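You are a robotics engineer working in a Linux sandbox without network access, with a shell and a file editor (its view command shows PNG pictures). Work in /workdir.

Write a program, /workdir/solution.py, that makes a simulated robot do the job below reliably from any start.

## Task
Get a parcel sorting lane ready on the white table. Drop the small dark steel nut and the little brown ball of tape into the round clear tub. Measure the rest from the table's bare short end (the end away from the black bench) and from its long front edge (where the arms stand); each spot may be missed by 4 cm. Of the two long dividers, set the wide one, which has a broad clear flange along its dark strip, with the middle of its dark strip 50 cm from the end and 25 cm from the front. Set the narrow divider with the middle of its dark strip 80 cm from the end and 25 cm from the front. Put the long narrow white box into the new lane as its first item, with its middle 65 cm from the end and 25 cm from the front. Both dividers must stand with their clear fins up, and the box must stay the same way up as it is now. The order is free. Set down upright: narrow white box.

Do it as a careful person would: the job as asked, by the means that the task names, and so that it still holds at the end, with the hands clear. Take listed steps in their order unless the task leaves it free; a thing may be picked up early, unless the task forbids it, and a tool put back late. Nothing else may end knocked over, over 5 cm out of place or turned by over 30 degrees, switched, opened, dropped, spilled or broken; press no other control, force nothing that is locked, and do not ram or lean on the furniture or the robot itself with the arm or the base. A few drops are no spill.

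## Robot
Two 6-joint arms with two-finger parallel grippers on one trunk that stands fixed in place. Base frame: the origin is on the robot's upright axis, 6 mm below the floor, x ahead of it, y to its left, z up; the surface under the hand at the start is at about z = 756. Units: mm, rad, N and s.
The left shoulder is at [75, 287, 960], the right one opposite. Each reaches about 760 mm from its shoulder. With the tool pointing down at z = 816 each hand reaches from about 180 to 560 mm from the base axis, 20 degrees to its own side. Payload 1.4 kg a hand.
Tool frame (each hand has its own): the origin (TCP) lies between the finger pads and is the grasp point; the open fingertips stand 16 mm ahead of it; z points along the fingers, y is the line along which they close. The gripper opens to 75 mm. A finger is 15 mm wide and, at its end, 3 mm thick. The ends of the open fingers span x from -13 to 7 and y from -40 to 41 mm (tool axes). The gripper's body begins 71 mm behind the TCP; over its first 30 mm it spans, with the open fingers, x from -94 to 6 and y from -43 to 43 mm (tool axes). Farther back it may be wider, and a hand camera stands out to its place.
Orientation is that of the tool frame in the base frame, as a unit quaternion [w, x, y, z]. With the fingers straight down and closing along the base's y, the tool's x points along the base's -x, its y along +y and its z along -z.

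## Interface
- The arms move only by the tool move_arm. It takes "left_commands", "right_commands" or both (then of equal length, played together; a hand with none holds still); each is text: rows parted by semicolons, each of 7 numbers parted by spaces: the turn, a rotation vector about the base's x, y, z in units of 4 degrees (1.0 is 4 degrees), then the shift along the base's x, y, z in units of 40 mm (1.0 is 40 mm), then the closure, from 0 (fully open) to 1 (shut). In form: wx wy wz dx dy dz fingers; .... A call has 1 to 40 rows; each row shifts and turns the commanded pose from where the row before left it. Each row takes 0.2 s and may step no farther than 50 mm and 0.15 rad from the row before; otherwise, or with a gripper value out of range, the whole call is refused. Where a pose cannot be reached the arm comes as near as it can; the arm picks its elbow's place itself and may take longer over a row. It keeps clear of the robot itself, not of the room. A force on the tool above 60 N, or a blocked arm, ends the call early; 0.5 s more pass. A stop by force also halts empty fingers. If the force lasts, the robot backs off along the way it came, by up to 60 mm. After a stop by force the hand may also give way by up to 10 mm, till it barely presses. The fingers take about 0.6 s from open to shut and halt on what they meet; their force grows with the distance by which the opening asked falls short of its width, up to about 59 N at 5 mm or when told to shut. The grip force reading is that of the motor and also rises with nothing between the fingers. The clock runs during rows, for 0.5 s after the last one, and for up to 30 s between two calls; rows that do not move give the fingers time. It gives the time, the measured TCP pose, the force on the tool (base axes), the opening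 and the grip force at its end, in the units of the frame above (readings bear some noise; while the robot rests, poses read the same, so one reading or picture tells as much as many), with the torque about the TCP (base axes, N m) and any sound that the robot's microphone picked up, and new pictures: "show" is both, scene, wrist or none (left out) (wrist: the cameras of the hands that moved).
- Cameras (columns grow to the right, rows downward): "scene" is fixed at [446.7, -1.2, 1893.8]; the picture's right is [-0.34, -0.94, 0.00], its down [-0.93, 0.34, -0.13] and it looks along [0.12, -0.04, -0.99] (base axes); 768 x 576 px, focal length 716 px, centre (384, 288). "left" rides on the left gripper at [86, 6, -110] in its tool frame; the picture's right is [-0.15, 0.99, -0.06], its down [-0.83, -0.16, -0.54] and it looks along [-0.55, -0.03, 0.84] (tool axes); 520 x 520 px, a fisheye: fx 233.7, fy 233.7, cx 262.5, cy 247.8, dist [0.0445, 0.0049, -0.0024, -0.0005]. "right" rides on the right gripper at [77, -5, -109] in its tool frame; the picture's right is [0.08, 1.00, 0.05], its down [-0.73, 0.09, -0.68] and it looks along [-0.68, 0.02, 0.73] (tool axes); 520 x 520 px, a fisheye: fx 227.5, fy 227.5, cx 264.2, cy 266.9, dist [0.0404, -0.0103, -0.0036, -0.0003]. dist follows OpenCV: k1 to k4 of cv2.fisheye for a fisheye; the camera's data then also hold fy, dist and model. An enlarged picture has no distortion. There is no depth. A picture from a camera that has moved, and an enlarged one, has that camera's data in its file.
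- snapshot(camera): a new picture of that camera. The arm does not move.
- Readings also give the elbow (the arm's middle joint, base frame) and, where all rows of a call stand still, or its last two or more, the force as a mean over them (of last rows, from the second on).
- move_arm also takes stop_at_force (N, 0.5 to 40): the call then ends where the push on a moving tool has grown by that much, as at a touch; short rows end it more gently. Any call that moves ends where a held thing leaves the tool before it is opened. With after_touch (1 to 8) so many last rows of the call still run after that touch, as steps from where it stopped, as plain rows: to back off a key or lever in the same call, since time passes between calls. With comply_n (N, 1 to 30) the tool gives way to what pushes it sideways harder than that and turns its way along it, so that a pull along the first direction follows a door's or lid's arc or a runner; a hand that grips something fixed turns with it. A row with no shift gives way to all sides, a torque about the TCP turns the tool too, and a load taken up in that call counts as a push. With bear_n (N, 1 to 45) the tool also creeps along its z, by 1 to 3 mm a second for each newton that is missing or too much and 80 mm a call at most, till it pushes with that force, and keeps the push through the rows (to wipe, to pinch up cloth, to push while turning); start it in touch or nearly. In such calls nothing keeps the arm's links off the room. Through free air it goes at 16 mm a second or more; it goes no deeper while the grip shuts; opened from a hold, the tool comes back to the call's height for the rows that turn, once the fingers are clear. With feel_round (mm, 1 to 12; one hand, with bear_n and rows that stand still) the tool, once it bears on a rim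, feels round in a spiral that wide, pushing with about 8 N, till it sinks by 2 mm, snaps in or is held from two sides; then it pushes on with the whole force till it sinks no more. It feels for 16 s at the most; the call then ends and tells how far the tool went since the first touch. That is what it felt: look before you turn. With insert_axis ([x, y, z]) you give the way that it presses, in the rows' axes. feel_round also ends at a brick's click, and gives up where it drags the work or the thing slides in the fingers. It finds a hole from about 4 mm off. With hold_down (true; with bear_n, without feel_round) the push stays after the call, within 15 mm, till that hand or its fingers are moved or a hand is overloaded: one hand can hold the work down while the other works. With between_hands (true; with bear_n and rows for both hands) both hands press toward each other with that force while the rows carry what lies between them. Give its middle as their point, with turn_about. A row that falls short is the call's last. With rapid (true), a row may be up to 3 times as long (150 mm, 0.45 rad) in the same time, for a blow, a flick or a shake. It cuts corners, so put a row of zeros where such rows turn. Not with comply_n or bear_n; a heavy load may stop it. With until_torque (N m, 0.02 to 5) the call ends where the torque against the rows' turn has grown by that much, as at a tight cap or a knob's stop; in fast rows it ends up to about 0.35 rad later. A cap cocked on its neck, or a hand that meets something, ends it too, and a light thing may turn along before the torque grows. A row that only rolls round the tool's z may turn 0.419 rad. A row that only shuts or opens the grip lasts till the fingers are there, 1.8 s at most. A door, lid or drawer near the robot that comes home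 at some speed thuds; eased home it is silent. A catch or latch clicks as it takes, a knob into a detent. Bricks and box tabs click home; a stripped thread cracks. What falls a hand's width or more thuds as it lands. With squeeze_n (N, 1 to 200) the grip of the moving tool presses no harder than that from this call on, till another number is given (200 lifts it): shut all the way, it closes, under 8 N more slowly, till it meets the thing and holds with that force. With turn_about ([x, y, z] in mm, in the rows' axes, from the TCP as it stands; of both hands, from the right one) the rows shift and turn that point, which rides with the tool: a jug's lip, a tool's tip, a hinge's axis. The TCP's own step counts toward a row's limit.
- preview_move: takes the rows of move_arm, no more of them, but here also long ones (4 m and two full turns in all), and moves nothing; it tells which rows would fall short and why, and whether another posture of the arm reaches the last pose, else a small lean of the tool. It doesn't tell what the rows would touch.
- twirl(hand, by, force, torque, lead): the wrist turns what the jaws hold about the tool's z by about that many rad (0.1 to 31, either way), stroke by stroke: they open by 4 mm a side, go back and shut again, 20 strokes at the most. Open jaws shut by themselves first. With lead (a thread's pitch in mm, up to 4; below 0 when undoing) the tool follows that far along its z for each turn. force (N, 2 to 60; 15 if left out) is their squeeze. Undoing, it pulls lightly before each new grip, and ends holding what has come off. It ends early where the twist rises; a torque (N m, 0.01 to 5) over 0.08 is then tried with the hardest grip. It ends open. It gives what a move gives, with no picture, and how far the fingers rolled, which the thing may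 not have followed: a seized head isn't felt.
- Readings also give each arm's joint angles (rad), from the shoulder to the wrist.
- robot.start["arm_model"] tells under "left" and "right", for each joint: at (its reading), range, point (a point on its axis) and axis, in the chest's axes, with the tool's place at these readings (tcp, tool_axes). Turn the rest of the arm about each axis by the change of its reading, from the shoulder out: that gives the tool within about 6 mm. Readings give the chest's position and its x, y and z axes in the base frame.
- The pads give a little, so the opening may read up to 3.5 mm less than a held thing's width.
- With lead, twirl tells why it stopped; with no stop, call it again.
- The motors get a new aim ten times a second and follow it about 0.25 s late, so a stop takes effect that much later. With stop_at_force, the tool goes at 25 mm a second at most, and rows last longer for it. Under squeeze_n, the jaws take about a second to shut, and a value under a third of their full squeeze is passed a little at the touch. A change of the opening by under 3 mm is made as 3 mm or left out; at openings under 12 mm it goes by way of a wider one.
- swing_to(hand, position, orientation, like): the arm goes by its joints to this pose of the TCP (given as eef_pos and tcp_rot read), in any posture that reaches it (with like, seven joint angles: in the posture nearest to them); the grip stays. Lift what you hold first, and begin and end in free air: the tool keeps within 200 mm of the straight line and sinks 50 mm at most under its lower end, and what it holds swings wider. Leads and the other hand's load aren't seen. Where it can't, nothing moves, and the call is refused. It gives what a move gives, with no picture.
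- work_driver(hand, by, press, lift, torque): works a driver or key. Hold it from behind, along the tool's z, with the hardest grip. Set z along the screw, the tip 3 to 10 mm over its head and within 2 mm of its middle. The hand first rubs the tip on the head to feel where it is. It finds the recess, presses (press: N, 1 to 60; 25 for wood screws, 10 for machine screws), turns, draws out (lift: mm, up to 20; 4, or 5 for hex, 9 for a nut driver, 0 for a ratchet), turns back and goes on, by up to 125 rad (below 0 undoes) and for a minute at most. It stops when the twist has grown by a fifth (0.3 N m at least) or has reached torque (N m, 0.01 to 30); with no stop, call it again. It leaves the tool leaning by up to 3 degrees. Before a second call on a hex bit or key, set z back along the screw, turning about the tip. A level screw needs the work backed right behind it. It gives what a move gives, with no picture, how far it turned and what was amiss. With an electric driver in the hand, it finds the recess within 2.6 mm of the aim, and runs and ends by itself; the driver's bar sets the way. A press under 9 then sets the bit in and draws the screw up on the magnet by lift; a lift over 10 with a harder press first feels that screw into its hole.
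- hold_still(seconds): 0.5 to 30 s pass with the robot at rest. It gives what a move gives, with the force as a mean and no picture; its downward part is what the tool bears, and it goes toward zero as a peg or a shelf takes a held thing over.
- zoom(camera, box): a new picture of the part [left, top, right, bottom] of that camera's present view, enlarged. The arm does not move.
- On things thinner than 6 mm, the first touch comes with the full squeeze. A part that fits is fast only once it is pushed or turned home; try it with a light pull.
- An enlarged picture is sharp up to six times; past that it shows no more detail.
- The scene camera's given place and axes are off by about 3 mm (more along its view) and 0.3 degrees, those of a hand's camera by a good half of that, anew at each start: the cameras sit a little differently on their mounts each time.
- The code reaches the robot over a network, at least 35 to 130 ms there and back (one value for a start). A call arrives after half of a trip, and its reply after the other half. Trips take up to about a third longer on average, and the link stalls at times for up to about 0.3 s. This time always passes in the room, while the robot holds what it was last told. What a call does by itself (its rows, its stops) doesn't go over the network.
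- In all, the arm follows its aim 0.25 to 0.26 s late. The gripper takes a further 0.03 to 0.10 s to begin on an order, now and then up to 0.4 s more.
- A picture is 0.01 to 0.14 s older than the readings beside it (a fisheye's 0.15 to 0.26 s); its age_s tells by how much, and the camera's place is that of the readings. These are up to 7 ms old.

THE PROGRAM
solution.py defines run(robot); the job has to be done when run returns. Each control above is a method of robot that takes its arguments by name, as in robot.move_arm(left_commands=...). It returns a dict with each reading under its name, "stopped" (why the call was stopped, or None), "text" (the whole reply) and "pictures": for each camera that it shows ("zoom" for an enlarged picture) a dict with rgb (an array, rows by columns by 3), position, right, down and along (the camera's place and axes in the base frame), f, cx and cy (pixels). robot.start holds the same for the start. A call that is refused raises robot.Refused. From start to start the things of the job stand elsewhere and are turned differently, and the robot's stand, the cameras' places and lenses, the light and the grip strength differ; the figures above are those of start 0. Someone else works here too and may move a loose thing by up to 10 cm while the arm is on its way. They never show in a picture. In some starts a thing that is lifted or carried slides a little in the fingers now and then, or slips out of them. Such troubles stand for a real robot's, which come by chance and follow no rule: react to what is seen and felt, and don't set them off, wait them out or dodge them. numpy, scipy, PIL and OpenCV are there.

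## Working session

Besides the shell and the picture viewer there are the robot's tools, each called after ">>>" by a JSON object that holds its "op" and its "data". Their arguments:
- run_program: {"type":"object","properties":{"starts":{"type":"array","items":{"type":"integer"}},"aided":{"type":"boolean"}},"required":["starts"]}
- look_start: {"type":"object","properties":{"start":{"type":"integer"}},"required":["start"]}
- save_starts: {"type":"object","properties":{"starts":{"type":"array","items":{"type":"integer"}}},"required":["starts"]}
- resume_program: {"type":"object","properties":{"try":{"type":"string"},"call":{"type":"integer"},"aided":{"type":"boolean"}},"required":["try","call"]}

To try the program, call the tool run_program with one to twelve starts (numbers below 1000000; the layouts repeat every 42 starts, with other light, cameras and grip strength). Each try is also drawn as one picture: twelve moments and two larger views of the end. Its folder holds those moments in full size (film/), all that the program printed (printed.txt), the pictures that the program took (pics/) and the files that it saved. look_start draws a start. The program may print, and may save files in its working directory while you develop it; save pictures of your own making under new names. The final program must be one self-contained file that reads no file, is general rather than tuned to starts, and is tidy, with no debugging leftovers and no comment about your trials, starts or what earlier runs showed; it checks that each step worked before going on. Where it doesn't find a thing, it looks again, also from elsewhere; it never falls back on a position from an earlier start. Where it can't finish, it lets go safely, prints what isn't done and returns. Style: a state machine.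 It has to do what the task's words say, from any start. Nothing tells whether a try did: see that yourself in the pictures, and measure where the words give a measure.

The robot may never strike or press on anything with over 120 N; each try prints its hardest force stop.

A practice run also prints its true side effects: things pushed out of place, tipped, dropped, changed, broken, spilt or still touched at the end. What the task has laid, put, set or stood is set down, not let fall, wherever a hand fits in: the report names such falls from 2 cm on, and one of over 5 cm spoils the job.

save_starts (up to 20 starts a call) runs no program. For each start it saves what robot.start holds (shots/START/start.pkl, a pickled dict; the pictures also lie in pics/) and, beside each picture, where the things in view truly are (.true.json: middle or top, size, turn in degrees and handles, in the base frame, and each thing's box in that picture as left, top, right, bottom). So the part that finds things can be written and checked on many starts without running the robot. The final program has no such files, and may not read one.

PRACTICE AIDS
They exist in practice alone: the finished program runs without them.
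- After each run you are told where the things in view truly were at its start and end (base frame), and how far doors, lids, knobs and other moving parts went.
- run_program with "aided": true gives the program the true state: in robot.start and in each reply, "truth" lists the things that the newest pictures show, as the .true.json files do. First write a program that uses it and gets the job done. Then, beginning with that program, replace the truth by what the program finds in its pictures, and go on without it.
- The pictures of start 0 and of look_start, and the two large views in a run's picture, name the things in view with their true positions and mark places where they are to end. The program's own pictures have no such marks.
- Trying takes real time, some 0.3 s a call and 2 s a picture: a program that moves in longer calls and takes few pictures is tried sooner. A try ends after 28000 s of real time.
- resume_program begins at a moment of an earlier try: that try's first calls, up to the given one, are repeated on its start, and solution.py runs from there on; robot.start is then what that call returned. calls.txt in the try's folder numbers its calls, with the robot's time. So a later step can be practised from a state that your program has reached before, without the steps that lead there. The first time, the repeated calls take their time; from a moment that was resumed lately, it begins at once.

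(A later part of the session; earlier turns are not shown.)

View /workdir/view/a.png

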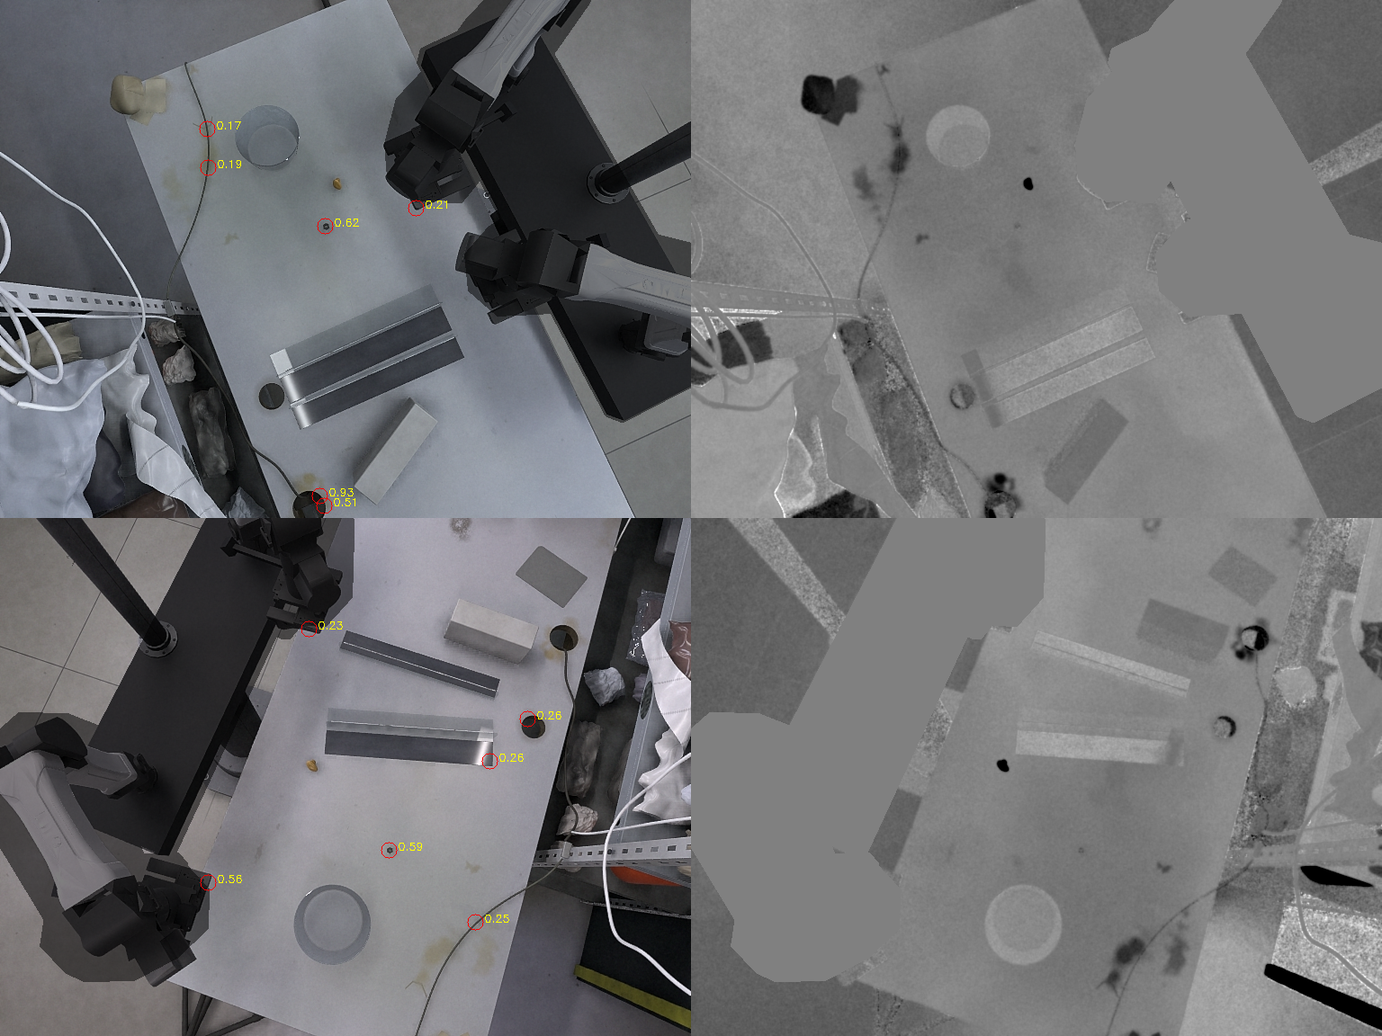

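```bash
cd /workdir && ls && cat src/1_head.py
```

```text
a.log
b.log
build.sh
lib0.py
mont.py
ortho.py
pics
runs
shots
solution.py
src
start0
t1.py
t2.py
tab.py
view
wr1.py
wr2.py
wr3.py
"""Get a parcel sorting lane ready.

The job runs as a state machine (class Job).  The scene camera finds the table's
edges and the things on it, a hand's camera guides each grasp, and everything is
surveyed again after each step.  Lengths are in mm, angles in rad, forces in N.
"""
from dataclasses import dataclass, replace
from enum import Enum, auto
from itertools import product

import cv2
import numpy as np
from scipy.ndimage import gaussian_filter1d
from scipy.optimize import least_squares
from scipy.sparse import coo_matrix
from scipy.sparse.csgraph import dijkstra
from scipy.spatial.transform import Rotation

NUT, WAD, TUB = "steel nut", "ball of tape", "tub"
WIDE, NARROW, BOX = "wide divider", "narrow divider", "white box"

# Where the things go: (from the bare end, from the front edge).
SPOTS = {WIDE: (500.0, 250.0), BOX: (650.0, 250.0), NARROW: (800.0, 250.0)}
ALLOWED_MISS = 40.0

# Rough shapes (length, width, height) that the pictures refine.  A divider's
# width is that of its dark strip; its fin and clear flange lie beside that.
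SHAPES = {NUT: (15, 15, 7), WAD: (30, 26, 22), TUB: (148, 148, 76),
          WIDE: (398, 60, 47), NARROW: (398, 52, 47), BOX: (200, 62, 85)}
FLANGE = {WIDE: 56.0, NARROW: 9.0}
FIN_GAP = {WIDE: 8.0, NARROW: 4.0}
STRIP_TOP = 2.0
TUB_TAPER = 0.78
TABLE_DEPTH = 700.0
TABLE_HEIGHT_GUESS = 750.0

# The plate under the shoulders: lowest and highest corner.
PLATE = np.array([[-70.0, -427.0, 818.0], [172.0, 427.0, 872.0]])

UP = np.array([0.0, 0.0, 1.0])
DEG = np.pi / 180


# ---------------------------------------------------------------- geometry

def norm(v):
    return np.linalg.norm(v, axis=-1)


def unit(v):
    return v / (norm(v)[..., None] + 1e-12)


def dot(a, b):
    return (a * b).sum(-1)


def wrap(angle, period=2 * np.pi):
    return (angle + period / 2) % period - period / 2


def turned(yaw, ahead, left=0.0, up=0.0):
    """The vector (ahead, left, up), turned about the vertical by yaw."""
    c, s = np.cos(yaw), np.sin(yaw)
    return np.stack(np.broadcast_arrays(c * ahead - s * left, s * ahead + c * left, up), -1)


def rotation(vector):
    return Rotation.from_rotvec(vector).as_matrix()


def rotation_vector(matrix):
    return Rotation.from_matrix(matrix).as_rotvec()


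@dataclass
class Table:
    corner: np.ndarray      # on the top, where the front edge meets the bare end
    yaw: float              # from the front edge inward

    def point(self, from_end, from_front, height=0.0):
        return self.corner + turned(self.yaw, from_front, from_end, height)

    def measure(self, point):
        """(from the bare end, from the front edge)"""
        offset = point - self.corner
        return np.stack([offset @ turned(self.yaw, 0, 1), offset @ turned(self.yaw, 1)], -1)


@dataclass
class Thing:
    """A thing that stands on the table.  A divider has its fin on its right."""
    name: str
    centre: np.ndarray      # of its foot
    yaw: float              # of its length
    length: float
    width: float
    height: float

    def point(self, ahead=0.0, left=0.0, up=0.0):
        return self.centre + turned(self.yaw, ahead, left, up)

    def moved(self, dx, dy, dz=0.0, turn=0.0):
        return replace(self, centre=self.centre + [dx, dy, dz], yaw=self.yaw + turn)

    def edges(self):
        """What a camera sees of its outline: points, and tangents with the brighter side left."""
        if self.name == TUB:
            angles = np.arange(0, 360, 6) * DEG
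            return (self.centre + turned(angles, self.width / 2, 0, self.height),
                    turned(angles, 0, -1))
        ahead, left, heading = rectangle(self.length, self.width, inset=5.0)
        if self.name == BOX:
            return self.point(ahead, left, self.height), turned(self.yaw + heading, 1)
        return self.point(ahead, left, STRIP_TOP), turned(self.yaw + heading, -1)

    def footprint(self):
        """Points round its foot, as (ahead, left) of its centre."""
        flange = FLANGE.get(self.name, 0.0)
        ahead, left, _ = rectangle(self.length, self.width + flange)
        return ahead, left - flange / 2

    def distance(self, points):
        """How far the points are from its body."""
        offset = points - self.centre
        height = offset[..., 2]
        if self.name in (TUB, NUT, WAD):
            foot = TUB_TAPER if self.name == TUB else 1.0
            radius = self.length / 2 * np.interp(height, [0, self.height], [foot, 1])
            beside = norm(offset[..., :2]) - radius
        else:
            flange = FLANGE.get(self.name, 0.0)
            along = abs(offset @ turned(self.yaw, 1)) - self.length / 2
            across = abs(offset @ turned(self.yaw, 0, 1) + flange / 2) - (self.width + flange) / 2
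            beside = corner_distance(along, across)
        return corner_distance(beside, height - self.height)


def corner_distance(a, b):
    """Signed distance from the quadrant where both a and b are negative."""
    return np.hypot(np.maximum(a, 0), np.maximum(b, 0)) + np.minimum(np.maximum(a, b), 0)


def plate_distance(points):
    outside = np.maximum(PLATE[0] - points, points - PLATE[1])
    return norm(np.maximum(outside, 0)) + np.minimum(outside.max(-1), 0)


def rectangle(length, width, inset=0.0):
    """Points anticlockwise round a rectangle: ahead, left, and the heading of their side."""
    corners = np.array([[-1, -1], [1, -1], [1, 1], [-1, 1], [-1, -1]]) * [length / 2, width / 2]
    rows = []
    for side in range(4):
        a, b = corners[side], corners[side + 1]
        margin = unit(b - a) * inset
        points = np.linspace(a + margin, b - margin, 10 if side % 2 else 32)
        rows.append(np.c_[points, np.full(len(points), side * np.pi / 2)])
    return np.vstack(rows).T
```

```bash
cd /workdir && cat src/2_vision.py
```

```text
# ---------------------------------------------------------------- pictures

# Weights on log(red, green, blue).
BRIGHT = np.array([1, 1, 1]) / 3
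WARM = np.array([0.5, 0.5, -1.0])
ORANGE = np.array([1.0, 0.0, -1.0])
TABLE_TONE = BRIGHT - WARM
CARD_TONE = BRIGHT + 2 * WARM
TONES = {WIDE: BRIGHT, NARROW: BRIGHT, BOX: CARD_TONE, TUB: BRIGHT + WARM}


class View:
    """A picture with its camera.  What is hidden or outside it reads as NaN."""

    def __init__(self, picture):
        self.origin = np.array(picture["position"], float)
        self.axes = np.column_stack([picture[key] for key in ("right", "down", "along")])
        self.focal = np.array([picture["f"], picture.get("fy", picture["f"])])
        self.middle = np.array([picture["cx"], picture["cy"]])
        self.fisheye = picture["dist"] if picture.get("model") == "fisheye" else None
        self.log = np.log(picture["rgb"].astype(np.float32) + 8)
        self.hidden = np.zeros(self.log.shape[:2], np.uint8)

    def project(self, points):
        local = (points - self.origin) @ self.axes
        aside = norm(local[..., :2]) + 1e-9
        angle = np.minimum(np.arctan2(aside, local[..., 2]), 1.5)
        if self.fisheye is None:
            radius = np.tan(angle)
        else:
            radius = angle * np.polyval([*self.fisheye[::-1], 1], angle ** 2)
        return self.middle + self.focal * local[..., :2] * (radius / aside)[..., None]

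    def hide(self, points, margin=0.0):
        """Hide the convex body round these points, grown by a margin."""
        ball = unit(np.array([p for p in product((-1, 0, 1), repeat=3) if any(p)]))
        grown = np.asarray(points)[:, None] + margin * ball
        pixels = self.project(grown.reshape(-1, 3)).round().astype(np.int32)
        cv2.fillConvexPoly(self.hidden, cv2.convexHull(pixels), 1)

    def layer(self, tone, blur=0.6):
        image = cv2.GaussianBlur(self.log @ tone.astype(np.float32), (0, 0), blur)
        image[self.hidden > 0] = np.nan
        return image

    def sample(self, tone, points, blur=0.6):
        return read_pixels(self.layer(tone, blur), self.project(points))


def read_pixels(image, pixels):
    return cv2.remap(image, pixels.astype(np.float32), None, cv2.INTER_LINEAR,
                     borderMode=cv2.BORDER_CONSTANT, borderValue=float("nan"))


def patch(centre, yaw, length, width, step):
    """A level grid of points round a centre; its rows run along yaw."""
    ahead = np.arange(-length / 2, length / 2 + 0.01, step)
    left = np.arange(-width / 2, width / 2 + 0.01, step)
    return centre + turned(yaw, ahead[None, :], left[:, None])


def smooth(image, size):
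    """Gaussian blur that leaves NaN out."""
    known = np.isfinite(image).astype(np.float32)
    total = cv2.GaussianBlur(np.nan_to_num(image), (0, 0), size)
    return total / np.maximum(cv2.GaussianBlur(known, (0, 0), size), 1e-4)


def edge_normals(view, points, tangents):
    """Where edge points fall in the picture, and the way to their brighter side."""
    pixels = view.project(points)
    along = unit(view.project(points + tangents) - pixels)
    return pixels, np.stack([along[..., 1], -along[..., 0]], -1)


def edge_contrast(view, image, edges, gap):
    pixels, normals = edge_normals(view, *edges)
    bright, dark = read_pixels(image, np.stack([pixels + gap * normals, pixels - gap * normals]))
    return bright - dark


def best_guesses(view, tone, model, guesses, blur, count=1):
    """The parameter sets whose modelled edges show best in the picture."""
    image = view.layer(tone, blur)
    guesses = np.array(list(guesses), float)
    scores = [np.nansum(np.tanh(edge_contrast(view, image, model(guess), 1.5 * blur) / 0.25))
              for guess in guesses]
    return guesses[np.argsort(scores)[::-1][:count]]


def trace_edges(view, image, edges, reach):
    """The strongest edge within reach (pixels) of each modelled point."""
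    pixels, normals = edge_normals(view, *edges)
    offsets = np.arange(-reach - 1, reach + 1.01, 0.25)
    profile = read_pixels(image, pixels[:, None] + offsets[:, None] * normals[:, None])
    seen = np.isfinite(profile).all(1)
    rise = gaussian_filter1d(np.nan_to_num(profile[:, 8:] - profile[:, :-8]), 2, mode="nearest")
    peak = rise.argmax(1)
    found = seen & (rise.max(1) > 0.025) & (peak > 0) & (peak < rise.shape[1] - 1)
    return pixels + offsets[peak + 4, None] * normals, normals, seen, found


@dataclass
class Fit:
    values: np.ndarray
    seen: np.ndarray        # per modelled point: in view
    matched: np.ndarray     # per modelled point: on an edge of the picture

    @property
    def support(self):
        return self.matched.sum() / max(self.seen.sum(), 1)


def fit_edges(view, tone, model, start, spread, reaches=(5, 3, 2), blur=0.7):
    """Fit the parameters of model(values) -> edges; spread says how far from zero they may lie."""
    image = view.layer(tone, blur)
    values, spread = np.array(start, float), np.array(spread, float)
    for reach in reaches:
        targets, normals, seen, found = trace_edges(view, image, model(values), reach)

        def misses(x):
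            return dot(view.project(model(x)[0]) - targets, normals)

        def residuals(x):
            miss = misses(x)[found]
            return np.r_[miss / np.sqrt(1 + abs(miss) / (0.2 * reach)), x / spread]

        values = least_squares(residuals, values, x_scale=spread, loss="soft_l1").x
    return Fit(values, seen, found & (abs(misses(values)) < 0.6 * reaches[-1]))


# ---------------------------------------------------------------- finding things

def find_front_edge(view, height):
    """The table with its front edge in place, but its corner anywhere along it."""
    image = view.layer(TABLE_TONE)
    level = np.nanmedian(read_pixels(image, view.project(
        patch(np.array([500, 0, height]), 0, 400, 800, 10))))
    inward, along = np.arange(0, 900, 4.0), np.arange(-1100, 1100, 12.0)
    best = (0, 0, 0)
    for yaw in np.arange(-65, 65.1, 0.75) * DEG:
        values = read_pixels(image, view.project(turned(yaw, inward[:, None], along, height)))
        length = 12 * np.nansum(np.clip((values[4:] - values[:-4]) / 0.15, -0.3, 1), axis=1)
        top = (abs(values - level) < 0.15).sum(1)
        behind = 1 - np.cumsum(top)[2:-2] / max(top.sum(), 1)
        scores = length * behind ** 3
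        best = max(best, (scores.max(), yaw, inward[scores.argmax() + 2]))
    score, yaw, distance = best
    if score < 150:
        return None

    def edges(x):
        return (turned(yaw + x[0], distance + x[1], along, height),
                turned(yaw + x[0], 0 * along, -1))

    turn, shift = fit_edges(view, TABLE_TONE, edges, [0, 0], [0.03, 15]).values
    return Table(turned(yaw + turn, distance + shift, 0, height), yaw + turn)


def find_bare_end(view, table, start):
    """Walk along the table from start to where its top ends; the table with its corner there."""
    step = 2.0
    along, inward = np.arange(start, start - 1000, -step), np.arange(15, TABLE_DEPTH - 100, 5.0)
    values = view.sample(BRIGHT, table.point(along[:, None], inward))

    def fall(gap):
        return np.roll(values, gap, 0) - np.roll(values, -gap, 0)

    drop = np.minimum(fall(3), np.fmin(fall(7), fall(14)))[14:-14]
    seen, falling = np.isfinite(drop).sum(1), (drop > 0.08).sum(1)
    rows = np.flatnonzero((falling >= 20) & (falling > 0.7 * seen))
    if not len(rows):
        return None
    rows = rows[rows < rows[0] + 8]
    end = np.average(along[rows + 14], weights=np.nanmedian(drop[rows], axis=1))
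    return Table(table.point(end, 0), table.yaw)


def find_rectangles(view, table, tone, shape, slack, contrast, count):
    """The likeliest (centre, yaw) of a level rectangle that is brighter than its surround."""
    length, width, height = shape
    step = 2.5
    points = patch(table.point(table.measure(np.zeros(3))[0], 330, height), table.yaw,
                   1900, 1900, step)
    image = view.sample(tone, points)
    from_front = table.measure(points)[..., 1]
    image[(from_front < -120) | (from_front > TABLE_DEPTH + 30)] = np.nan
    size = len(image)
    half = [round(width / 2 / step), round(length / 2 / step)]
    found = []
    for turn in np.arange(0, 180, 800 / length):
        matrix = cv2.getRotationMatrix2D(((size - 1) / 2,) * 2, turn, 1)
        level = cv2.warpAffine(image, matrix, (size, size), borderValue=float("nan"))
        sides = []
        for axis, sign in product((0, 1), (1, -1)):
            fall = sign * (np.roll(level, 1, axis) - np.roll(level, -1, axis))
            edge = np.nan_to_num(np.clip(fall / contrast, -0.5, 1), nan=0.3)
            window = (2 * half[1] - 1, 1) if axis == 0 else (1, 2 * half[0] - 1)
            play = (2 * slack[0] + 1, 1) if axis == 0 else (1, 2 * slack[1] + 1)
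            edge = cv2.dilate(cv2.blur(edge, window), np.ones(play, np.uint8))
            sides.append(np.roll(edge, -sign * half[axis], axis))
        score = (sides[0] + sides[1] + 2 * np.minimum(sides[0], sides[1])
                 + 0.7 * (sides[2] + sides[3]))
        for _ in range(3):
            _, value, _, (column, row) = cv2.minMaxLoc(score)
            yaw = table.yaw + turn * DEG
            offset = (np.array([column, row]) - (size - 1) / 2) * step
            found.append((value, points[size // 2, size // 2] + turned(yaw, *offset), yaw))
            cv2.ellipse(score, (column, row), (2 * half[1], half[0]), 0, 0, 360, -9, -1)
    chosen = []
    for _, centre, yaw in sorted(found, key=lambda item: -item[0]):
        if all(abs((centre - other) @ turned(other_yaw, 0, 1)) > 15 or norm(centre - other) > 60
               or abs(wrap(yaw - other_yaw, np.pi)) > 0.3 for other, other_yaw in chosen):
            chosen.append((centre, yaw))
    return [(centre - height * UP, yaw) for centre, yaw in chosen[:count]]


def fit_outline(view, thing, reaches=(4, 2.5, 2)):
    """Fit a thing's place, turn, length and width."""
    def shaped(x):
        length, width = thing.length + x[3], thing.width + x[4]
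        return replace(thing.moved(x[0], x[1], turn=x[2]),
                       length=width if thing.name == TUB else length, width=width)

    spread = [15, 15, 0.1, 2, 6] if thing.name in FLANGE else [15, 15, 0.1, 15, 8]
    fit = fit_edges(view, TONES[thing.name], lambda x: shaped(x).edges(), np.zeros(5),
                    spread, reaches)
    return shaped(fit.values), fit


def middle_value(values):
    values = values[np.isfinite(values)]
    return float(np.median(values)) if len(values) else 0.0


def top_tone(view, tone, thing, height):
    """The tone of a thing's top, against that of the table round it."""
    top = patch(thing.point(up=height), thing.yaw, 0.7 * thing.length, 0.6 * thing.width, 4)
    around = patch(thing.centre, thing.yaw, 300, 500, 10)
    return middle_value(view.sample(tone, top)) - middle_value(view.sample(tone, around))


def find_strips(view, table):
    """The two dark strips, the wider first.  Which side their fins are on is left open."""
    strips = []
    for centre, yaw in find_rectangles(view, table, -BRIGHT, (398, 56, STRIP_TOP),
                                       (1, 1), 0.25, 8):
        strip, fit = fit_outline(view, Thing(NARROW, centre, yaw, 398, 56, SHAPES[NARROW][2]))
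        darkness = -top_tone(view, BRIGHT, strip, STRIP_TOP)
        if fit.support > 0.5 and fit.seen.mean() > 0.4 and darkness > 0.2 and 42 < strip.width < 70:
            strips.append((fit.matched.mean() + darkness, strip))
    chosen = []
    for _, strip in sorted(strips, key=lambda item: -item[0]):
        if all(other.distance(strip.point(np.linspace(-150, 150, 7))).min() > 10
               for other in chosen):
            chosen.append(strip)
    return sorted(chosen[:2], key=lambda strip: -strip.width)


def find_box(view, table, others):
    best_score, best = 0.0, None
    for centre, yaw in find_rectangles(view, table, CARD_TONE, SHAPES[BOX], (1, 4), 0.12, 8):
        box, fit = fit_outline(view, Thing(BOX, centre, yaw, *SHAPES[BOX]), (6, 4, 2.5, 2))
        if (fit.support < 0.6 or fit.seen.mean() < 0.5 or not 50 < box.width < 74
                or any(other.distance(box.centre) < 15 for other in others)):
            continue
        score = fit.matched.mean() * min(top_tone(view, CARD_TONE, box, box.height), 0.25)
        if score > best_score:
            best_score, best = score, box
    return best


def find_tub(view, table, others):
    step, height = 3.0, SHAPES[TUB][2]
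    points = patch(table.point(600, TABLE_DEPTH / 2, height), table.yaw,
                   TABLE_DEPTH + 100, 1300, step)
    image = view.sample(TONES[TUB], points, blur=0.8)
    slopes = np.nan_to_num(np.gradient(image))
    slopes = slopes / np.maximum(np.hypot(*slopes), 0.04)
    offsets = np.mgrid[-32:33, -32:33] * step
    radii = np.hypot(*offsets) + 1e-6
    found = []
    for radius in np.arange(63, 88, 3.0):
        ring = np.exp(-((radius - radii) / 3) ** 2)
        score = sum(cv2.filter2D(slope, -1, ring * offset / radii / ring.sum())
                    for slope, offset in zip(slopes, offsets))
        _, value, _, (column, row) = cv2.minMaxLoc(score)
        found.append((value, radius, points[row, column] - height * UP))
    for _, radius, centre in sorted(found, key=lambda item: -item[0])[:3]:
        tub, fit = fit_outline(view, Thing(TUB, centre, 0.0, 2 * radius, 2 * radius, height), (2, 2))
        if (fit.support > 0.5 and fit.seen.mean() > 0.45
                and all(other.distance(tub.centre) > 35 for other in others)):
            return tub
    return None


def find_small(view, name, points, step):
    """Likely places of the nut or the ball of tape in a grid of table points, best first."""
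    length, _, height = SHAPES[name]
    raised = points + height / 2 * UP
    orange = view.sample(ORANGE, raised)
    image = orange if name == WAD else -view.sample(BRIGHT, raised)
    core = smooth(image, length / 5 / step)
    ring = [np.roll(core, tuple(np.round(turned(angle, 1.15 * length / step)[:2]).astype(int)),
                    (0, 1)) for angle in np.arange(0, 360, 22.5) * DEG]
    score = core - np.sort(ring, axis=0)[-2 if name == NUT else -4]
    if name == NUT:
        score -= np.maximum(smooth(orange, 6 / step) - smooth(orange, 30 / step) - 0.1, 0) * 3
    score = np.where(np.isfinite(image), score, 0).astype(np.float32)
    found = []
    for _ in range(6):
        _, value, _, (column, row) = cv2.minMaxLoc(score)
        if value < (0.15 if name == NUT else 0.25):
            break
        found.append((value, Thing(name, points[row, column], 0.0, *SHAPES[name])))
        cv2.circle(score, (column, row), round(1.5 * length / step), 0, -1)
    return found
```

```bash
cd /workdir && cat t1.py tab.py lib0.py build.sh; nproc; free -g
```

```text
import sys,time,pickle,warnings
sys.path.insert(0,'.')
from solution import *
from tab import truth,frame
np.set_printoptions(suppress=True,linewidth=200,precision=0)
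def sview(d):
    v=View(d['pictures']['scene'])
    v.hide(np.array(list(product(*PLATE.T))),6)
    for s,y in [('left',300),('right',-300)]:
        p=np.array(d[s+'_eef_pos']);q=d[s+'_tcp_rot'];R=Rotation.from_quat([*q[1:],q[0]]).as_matrix();e=np.array(d[s+'_elbow'])
        w=p+R@[-44,0,-240]
        v.hide([[60,y,900],e],60);v.hide([e,w,(e+w)/2+[0,0,40]],60);v.hide([w,p+R@[-44,0,-90]],75);v.hide([p+R@[0,45,0],p+R@[0,-45,0],p+R@[-44,0,-90],p+R@[86,0,-110]],30)
    return v
for i in map(int,sys.argv[1:]):
    d=pickle.load(open(f'shots/{i}/start.pkl','rb')); T=truth(i); o,eu,ev,z,ang=frame(T)
    t0=time.time(); v=sview(d); tb=find_front_edge(v,z)
    if tb is None: print(i,'NO FRONT'); continue
    s=f'{i:2d} a{(tb.yaw-ang)/DEG:4.1f} v{tb.measure(np.r_[o+650*eu,z])[1]:3.0f}'
    st=find_strips(v,tb)
    for x,(n,w,W) in zip(st,[('wide lane divider',60,116),('lane divider',52,61)]):
        t=T[n]; a=t['yaw']*DEG; c=np.r_[t['centre'][:2],z]-turned(a,W/2-w/2)
        s+=f' |{norm(x.centre-c):3.0f} {wrap(x.yaw-a-np.pi/2,np.pi)/DEG:2.0f} {x.length:.0f} {x.width:.1f}'
    if len(st)<2: s+=' STRIPS MISSING'
    t2=find_bare_end(v,tb,min([tb.measure(x.centre)[0] for x in st]+[0])-150)
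    s+=' |end '+('---' if t2 is None else f'{t2.measure(np.r_[o+250*ev,z])[0]:3.0f}')
    t2=t2 or Table(np.r_[o,z],ang)
    b=find_box(v,t2,st); t=T['narrow white box']
    s+=' |box '+('NONE' if b is None else f"{norm(b.centre[:2]-t['centre'][:2]):3.0f} {wrap(b.yaw-t['yaw']*DEG-np.pi/2,np.pi)/DEG:2.0f} {b.length-t['size'][1]:3.0f} {b.width-t['size'][0]:4.1f}")
    b=find_tub(v,t2,st); t=T['clear tub']
    s+=' |tub '+('NONE' if b is None else f"{norm(b.centre[:2]-t['centre'][:2]):3.0f} {b.width-np.mean(t['size'][:2]):3.0f}")
    for n,tn in [(NUT,'steel nut'),(WAD,'tape wad')]:
        f=find_small(v,n,patch(t2.point(600,310),t2.yaw,600,1180,1.5),1.5)
        s+=' |'+(f"{norm(f[0][1].centre[:2]-T[tn]['centre'][:2]):3.0f}" if f and tn in T else '  ?')+' '+' '.join(f'{a:.2f}' for a,_ in f[:3])
    print(s,f'{time.time()-t0:.0f}s',flush=True)
import json,pickle,glob,numpy as np,sys
def truth(i):
    T={}
    for c in ['left','right','scene']:
        for t in json.load(open(f'shots/{i}/pics/000_{c}.true.json'))['things']:
            T[t['name']]=t
    return T
if __name__=='__main__':
  names=set()
  for i in range(52):
    T=truth(i); names|=set(T)
    d=pickle.load(open(f'shots/{i}/start.pkl','rb'))
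    s=f'{i:2d} '
    for n in ['steel nut','tape wad','clear tub','wide lane divider','lane divider','narrow white box']:
        t=T.get(n)
        if t is None: s+=' |   --- '; continue
        s+=f"|{t['centre'][0]:4.0f} {t['centre'][1]:4.0f}"
        if 'lane' in n or 'box' in n: s+=f" {t['yaw']:4.0f}"
    t=T.get('third lane')
    s+=f" | {t['top']} {t['yaw']}" if t else ''
    print(s)
  print(names)
def frame(T):
    a=np.array(T['third lane']['top'][:2]); b=np.array(T['second lane']['top'][:2])
    ang=np.arctan2(*(b-a)[::-1])-np.arctan2(280,40)
    ev=np.array([np.cos(ang),np.sin(ang)]); eu=np.array([-ev[1],ev[0]])
    o=a-480*eu-300*ev
    return o,eu,ev,T['third lane']['top'][2],ang
import numpy as np, cv2, pickle
from scipy.spatial.transform import Rotation
def unit(v): return v/np.linalg.norm(v,axis=-1,keepdims=True)
def tool_frame(heading, lean=0.0, roll=0.0):
    f=np.array([np.cos(heading),np.sin(heading),0.]); up=np.array([0,0,1.])
    z=f*np.sin(lean)-up*np.cos(lean); y=np.cross(up,f); x=np.cross(y,z)
    return Rotation.from_rotvec(f*roll).as_matrix()@np.column_stack([x,y,z])
def ik(side,p,R):
    b=np.array([60.,300. if side=='left' else -300.,959.9])
    W=p-R@np.array([44.,0,166.2])-b
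    q0=np.arctan2(W[1],W[0]); r=np.array([np.cos(q0),np.sin(q0),0]); n=np.array([-r[1],r[0],0])
    zt=R[:,2]; psi=np.arcsin(zt@n); a=unit(zt-(zt@n)*n)
    P=W-74*a; h=P@r-20; v=P[2]; d=np.hypot(h,v); L1,L2=264.0,252.3
    c=(d*d-L1*L1-L2*L2)/(2*L1*L2); bend=np.arccos(np.clip(c,-1,1))
    q1=np.arctan2(h,v)-np.arctan2(L2*np.sin(bend),L1+L2*np.cos(bend))
    q3=bend+0.24; q4=np.arctan2(a@r,a[2])%(2*np.pi)-q1-q3
    k=np.cross(n,a)
    q6=np.arctan2(np.cross(k,R[:,0])@zt,k@R[:,0])
    return np.array([q0,q1,q3,q4,psi,q6]),L1+L2-d
class Arm:
    def __init__(s,robot,side):
        s.robot=robot;s.side=side;s.read(robot.start);s.cp=s.p.copy();s.cR=s.R.copy();s.grip=0
    def read(s,r):
        s.r=r;s.p=np.array(r[s.side+'_eef_pos']);q=r[s.side+'_tcp_rot'];s.R=Rotation.from_quat([*q[1:],q[0]]).as_matrix()
        s.F=np.array(r[s.side+'_force']);s.w=r[s.side+'_grip_width']
    def go(s,p=None,R=None,grip=None,step=30,rest=0,tag='',**kw):
        p=s.cp if p is None else np.array(p,float);R=s.cR if R is None else R
        if grip is not None:s.grip=grip
        w=Rotation.from_matrix(R@s.cR.T).as_rotvec();d=p-s.cp
        n=int(max(1,np.ceil(np.linalg.norm(d)/step),np.ceil(np.linalg.norm(w)/0.12)))
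        n=min(n,40-rest)
        row=' '.join(f'{v:.6f}' for v in [*(np.degrees(w)/4/n),*(d/40/n),s.grip])
        r=s.robot.move_arm(**{s.side+'_commands':';'.join([row]*n+[f'0 0 0 0 0 0 {s.grip}']*rest)},**kw)
        s.cp=p;s.cR=R;s.read(r)
        print(f"{tag} t={r['time_s']} {s.side[0]} cmd={p.round(1)} err={(s.p-p).round(1)} rot={np.degrees(Rotation.from_matrix(s.R@R.T).as_rotvec()).round(1)} F={s.F} mF={r.get(s.side+'_mean force')} w={s.w} ff={r[s.side+'_finger_force']}", r['stopped'] or '')
        return r
cat src/[0-9]_*.py > solution.py
2
               total        used        free      shared  buff/cache   available
Mem:               3           0           3           0           0           3
Swap:              0           0           0
```

View /workdir/start0/pics/000_scene.png

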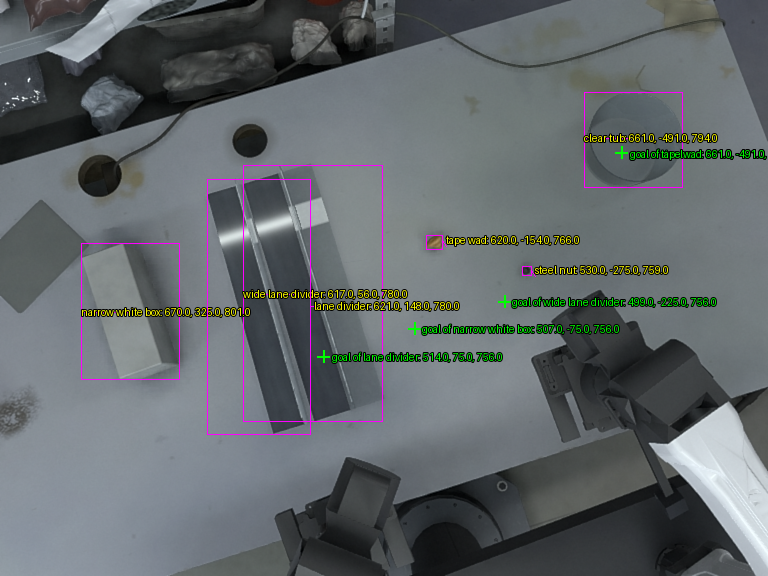

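```bash
cd /workdir && cat wr3.py; ls runs runs/006_start0 runs/006_start0/pics runs/007_start40/pics | head -120
```

```text
from wr2 import *
def fk(m,q):
    M=np.eye(4)
    for j in range(7):
        a=np.array(m['axis'][j]); 
        if not a.any(): continue
        p=np.array(m['point'][j])+[0,0,959.9]; Q=Rotation.from_rotvec(a/np.linalg.norm(a)*(q[j]-m['at'][j])).as_matrix()
        A=np.eye(4);A[:3,:3]=Q;A[:3,3]=p-Q@p; M=M@A
    B=np.eye(4);B[:3,:3]=Rotation.from_matrix(np.array(m['tool_axes']).T).as_matrix();B[:3,3]=np.array(m['tcp'])+[0,0,959.9]
    return M@B
def corr(m,q,th):
    dq=np.radians(np.insert(th[:6],2,0)); A=fk(m,np.array(q)); B=fk(m,q+dq)
    return np.r_[np.degrees(Rotation.from_matrix(B[:3,:3]@A[:3,:3].T).as_rotvec()),B[:3,3]-A[:3,3]+B[:3,:3]@th[6:9]]
for i in [0,3,12,20]:
    D=pickle.load(open(f'runs/006_start{i}/wr.pkl','rb')); S=segs(truth(i))[:-4]
    M=pickle.load(open(f'shots/{i}/start.pkl','rb'))['arm_model']
    for sd in ['left','right']:
        E=[d for d in D if d[0]==sd]; th=np.zeros(9)
        for it in range(3):
            X=[]
            for side,p,R,q,pic in E:
                x0=corr(M[sd],q,th); x,e,n=fit(moved(pic,p,x0),p+x0[3:],R,S)
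                X.append(np.r_[np.degrees((Rotation.from_rotvec(np.radians(x[:3]))*Rotation.from_rotvec(np.radians(x0[:3]))).as_rotvec()),x[3:]+x0[3:]])
            W=np.array([3,3,3,.5,.5,.5])
            th=least_squares(lambda th:np.r_[np.concatenate([(corr(M[sd],e[3],th)-x)*W for e,x in zip(E,X)]),th[:6]/10,th[6:]/30],th,loss='soft_l1' if it==0 else 'cauchy').x
        print(i,sd,th.round(1))
        for e,x in zip(E,X): print('    ',x.round(1),(x-corr(M[sd],e[3],th)).round(1))
runs:
004_start0
005_start0
006_start0
006_start12
006_start20
006_start3
007_start40

runs/006_start0:
calls.txt
film
film.png
pics
printed.txt
solution.py
wr.pkl

runs/006_start0/pics:
000_left.json
000_left.png
000_right.json
000_right.png
000_scene.json
000_scene.png
002_left.json
002_left.png
003_left.json
003_left.png
005_left.json
005_left.png
006_left.json
006_left.png
007_left.json
007_left.png
009_left.json
009_left.png
010_left.json
010_left.png
016_right.json
016_right.png
018_right.json
018_right.png
019_right.json
019_right.png
020_right.json
020_right.png
022_right.json
022_right.png
023_right.json
023_right.png
025_right.json
025_right.png

runs/007_start40/pics:
000_left.json
000_left.png
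000_right.json
000_right.png
000_scene.json
000_scene.png
002_left.json
002_left.png
005_left.json
005_left.png
007_left.json
007_left.png
009_left.json
009_left.png
010_left.json
010_left.png
015_left.json
015_left.png
018_left.json
018_left.png
020_left.json
020_left.png
022_left.json
022_left.png
023_left.json
023_left.png
029_left.json
029_left.png
031_left.json
031_left.png
034_left.json
034_left.png
035_left.json
035_left.png
037_left.json
037_left.png
042_left.json
042_left.png
045_left.json
045_left.png
047_left.json
047_left.png
048_left.json
048_left.png
050_left.json
050_left.png
055_left.json
055_left.png
058_left.json
058_left.png
060_left.json
060_left.png
061_left.json
061_left.png
063_left.json
063_left.png
068_left.json
068_left.png
071_left.json
071_left.png
073_left.json
073_left.png
074_left.json
074_left.png
076_left.json
```

```bash
cd /workdir && cat mont.py wr1.py wr2.py; ls runs/007_start40/pics/*.png | tr '\n' ' ' | sed 's#runs/007_start40/pics/##g'; python mont.py view/a.png 3 1 runs/007_start40/pics/{002,005,045,082}_left.png runs/006_start0/pics/{002_left,016_right}.png
```

```text
import sys
from PIL import Image
def mont(files,out,cols,scale=1.0):
    ims=[Image.open(f).convert('RGB') if isinstance(f,str) else Image.fromarray(f) for f in files]
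    if scale!=1: ims=[i.resize((int(i.width*scale),int(i.height*scale)),Image.LANCZOS) for i in ims]
    w=max(i.width for i in ims);h=max(i.height for i in ims)
    W=Image.new('RGB',(w*cols,h*((len(ims)+cols-1)//cols)))
    for j,i in enumerate(ims): W.paste(i,((j%cols)*w,(j//cols)*h))
    W.save(out)
if __name__=='__main__':
    mont(sys.argv[4:],sys.argv[1],int(sys.argv[2]),float(sys.argv[3]))
import numpy as np, cv2, pickle, sys, glob
from tab import *
from ortho import project
from mont import mont
def segs(T):
    o,eu,ev,z,ang=frame(T); S=[]
    P=lambda u,v:np.r_[o+u*eu+v*ev,z]
    S+=[(P(0,0),P(1500,0),1),(P(0,700),P(0,0),1),(P(1300,700),P(100,700),1)]
    for n,w,W in [('wide lane divider',60,116),('lane divider',52,61)]:
        t=T[n]; a=np.radians(t['yaw']); ex=np.array([np.cos(a),np.sin(a),0]); ey=np.array([-ex[1],ex[0],0])
        c=np.r_[t['centre'][:2],z+2]-ex*(W/2-w/2)
        C=[c+sx*w/2*ex+sy*199*ey for sx,sy in [(-1,-1),(1,-1),(1,1),(-1,1)]]
        S+=[(C[i],C[(i+1)%4],1) for i in range(4)]
    t=T['narrow white box']; a=np.radians(t['yaw']); ex=np.array([np.cos(a),np.sin(a),0]); ey=np.array([-ex[1],ex[0],0])
    c=np.r_[t['centre'][:2],z+t['size'][2]]
    C=[c+sx*t['size'][0]/2*ex+sy*t['size'][1]/2*ey for sx,sy in [(-1,-1),(1,-1),(1,1),(-1,1)]]
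    S+=[(C[(i+1)%4],C[i],1) for i in range(4)]
    return S
def draw(pic,S):
    im=pic['rgb'].copy()
    for a,b,_ in S:
        for uv in project(pic,np.linspace(a,b,int(np.linalg.norm(a-b)/12)+2)): 
            cv2.circle(im,tuple(int(x) for x in uv),0,(255,0,0),1)
    return im
if __name__=='__main__':
    i=int(sys.argv[1]); D=pickle.load(open(glob.glob(f'runs/006_start{i}/**/wr.pkl',recursive=True)[0],'rb'))
    mont([draw(D[k][4],segs(truth(i))) for k in [0,3,4,7,10,11]],'view/b.png',3)
from wr1 import *
from scipy.spatial.transform import Rotation
from scipy.optimize import least_squares
from scipy.ndimage import map_coordinates, gaussian_filter
np.set_printoptions(suppress=True,linewidth=200)
def moved(pic,tcp,x):
    Q=Rotation.from_rotvec(np.radians(x[:3])).as_matrix(); q=dict(pic)
    q['position']=tcp+x[3:6]+Q@(pic['position']-tcp)
    for k in['right','down','along']: q[k]=Q@pic[k]
    return q
def fit(pic,tcp,R,S):
    g=gaussian_filter(np.log(pic['rgb'].mean(2)+10),0.8)
    P=[];D=[]
    for a,b,_ in S:
        n=int(np.linalg.norm(a-b)/8)+2; P+=list(np.linspace(a,b,n)[1:-1]); D+=[(b-a)/np.linalg.norm(b-a)]*(n-2)
    P=np.array(P);D=np.array(D)
    pol=np.concatenate([[s]*(int(np.linalg.norm(a-b)/8)) for a,b,s in S])
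    x=np.zeros(6)
    d=P-pic['position']; d/=np.linalg.norm(d,axis=1)[:,None]; ok=d@pic['along']>0.55
    P=P[ok];D=D[ok];pol=pol[ok]
    for rng in [16,10,6,4,3,3]:
        q=moved(pic,tcp,x); uv=project(q,P); t=project(q,P+D)-uv; t/=np.linalg.norm(t,axis=1)[:,None]; n=np.c_[-t[:,1],t[:,0]]
        s=np.arange(-rng,rng+.01,0.25); X=uv[:,None]+s[None,:,None]*n[:,None]
        v=map_coordinates(g,[X[...,1],X[...,0]],order=3); gr=np.gradient(v,axis=1)*4*pol[:,None]
        k=gr.argmax(1); st=gr.max(1); tgt=uv+s[k][:,None]*n; m=st>0.05
        f=lambda x:np.r_[((project(moved(pic,tcp,x),P[m])-tgt[m])*n[m]).sum(1),x[:3]/5,x[3:]/8]
        r=least_squares(f,x,loss='cauchy',f_scale=rng/5); x=r.x
    return x,np.median(abs(r.fun)),m.sum()
if __name__=='__main__':
  for i in [0,3,12,20]:
    D=pickle.load(open(f'runs/006_start{i}/wr.pkl','rb')); S=segs(truth(i))[:-4]
    S=[(a,b,s) for k,(a,b,s) in enumerate(S)]
    print(i); ims=[]
    for side,p,R,q,pic in D:
        x,e,n=fit(pic,p,R,S); print(side[0],p.round(),x.round(1),round(e,2),n); ims.append(draw(moved(pic,p,x),S))
    mont([ims[k] for k in [0,3,4,7,10,11]],f'view/b{i}.png',3)
000_left.png 000_right.png 000_scene.png 002_left.png 005_left.png 007_left.png 009_left.png 010_left.png 015_left.png 018_left.png 020_left.png 022_left.png 023_left.png 029_left.png 031_left.png 034_left.png 035_left.png 037_left.png 042_left.png 045_left.png 047_left.png 048_left.png 050_left.png 055_left.png 058_left.png 060_left.png 061_left.png 063_left.png 068_left.png 071_left.png 073_left.png 074_left.png 076_left.png 081_left.png 082_left.png 083_left.png 085_left.png 086_left.png 091_left.png 092_left.png 094_left.png 095_left.png 096_left.png 101_left.png 102_left.png 104_left.png 105_left.png 106_left.png 
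```

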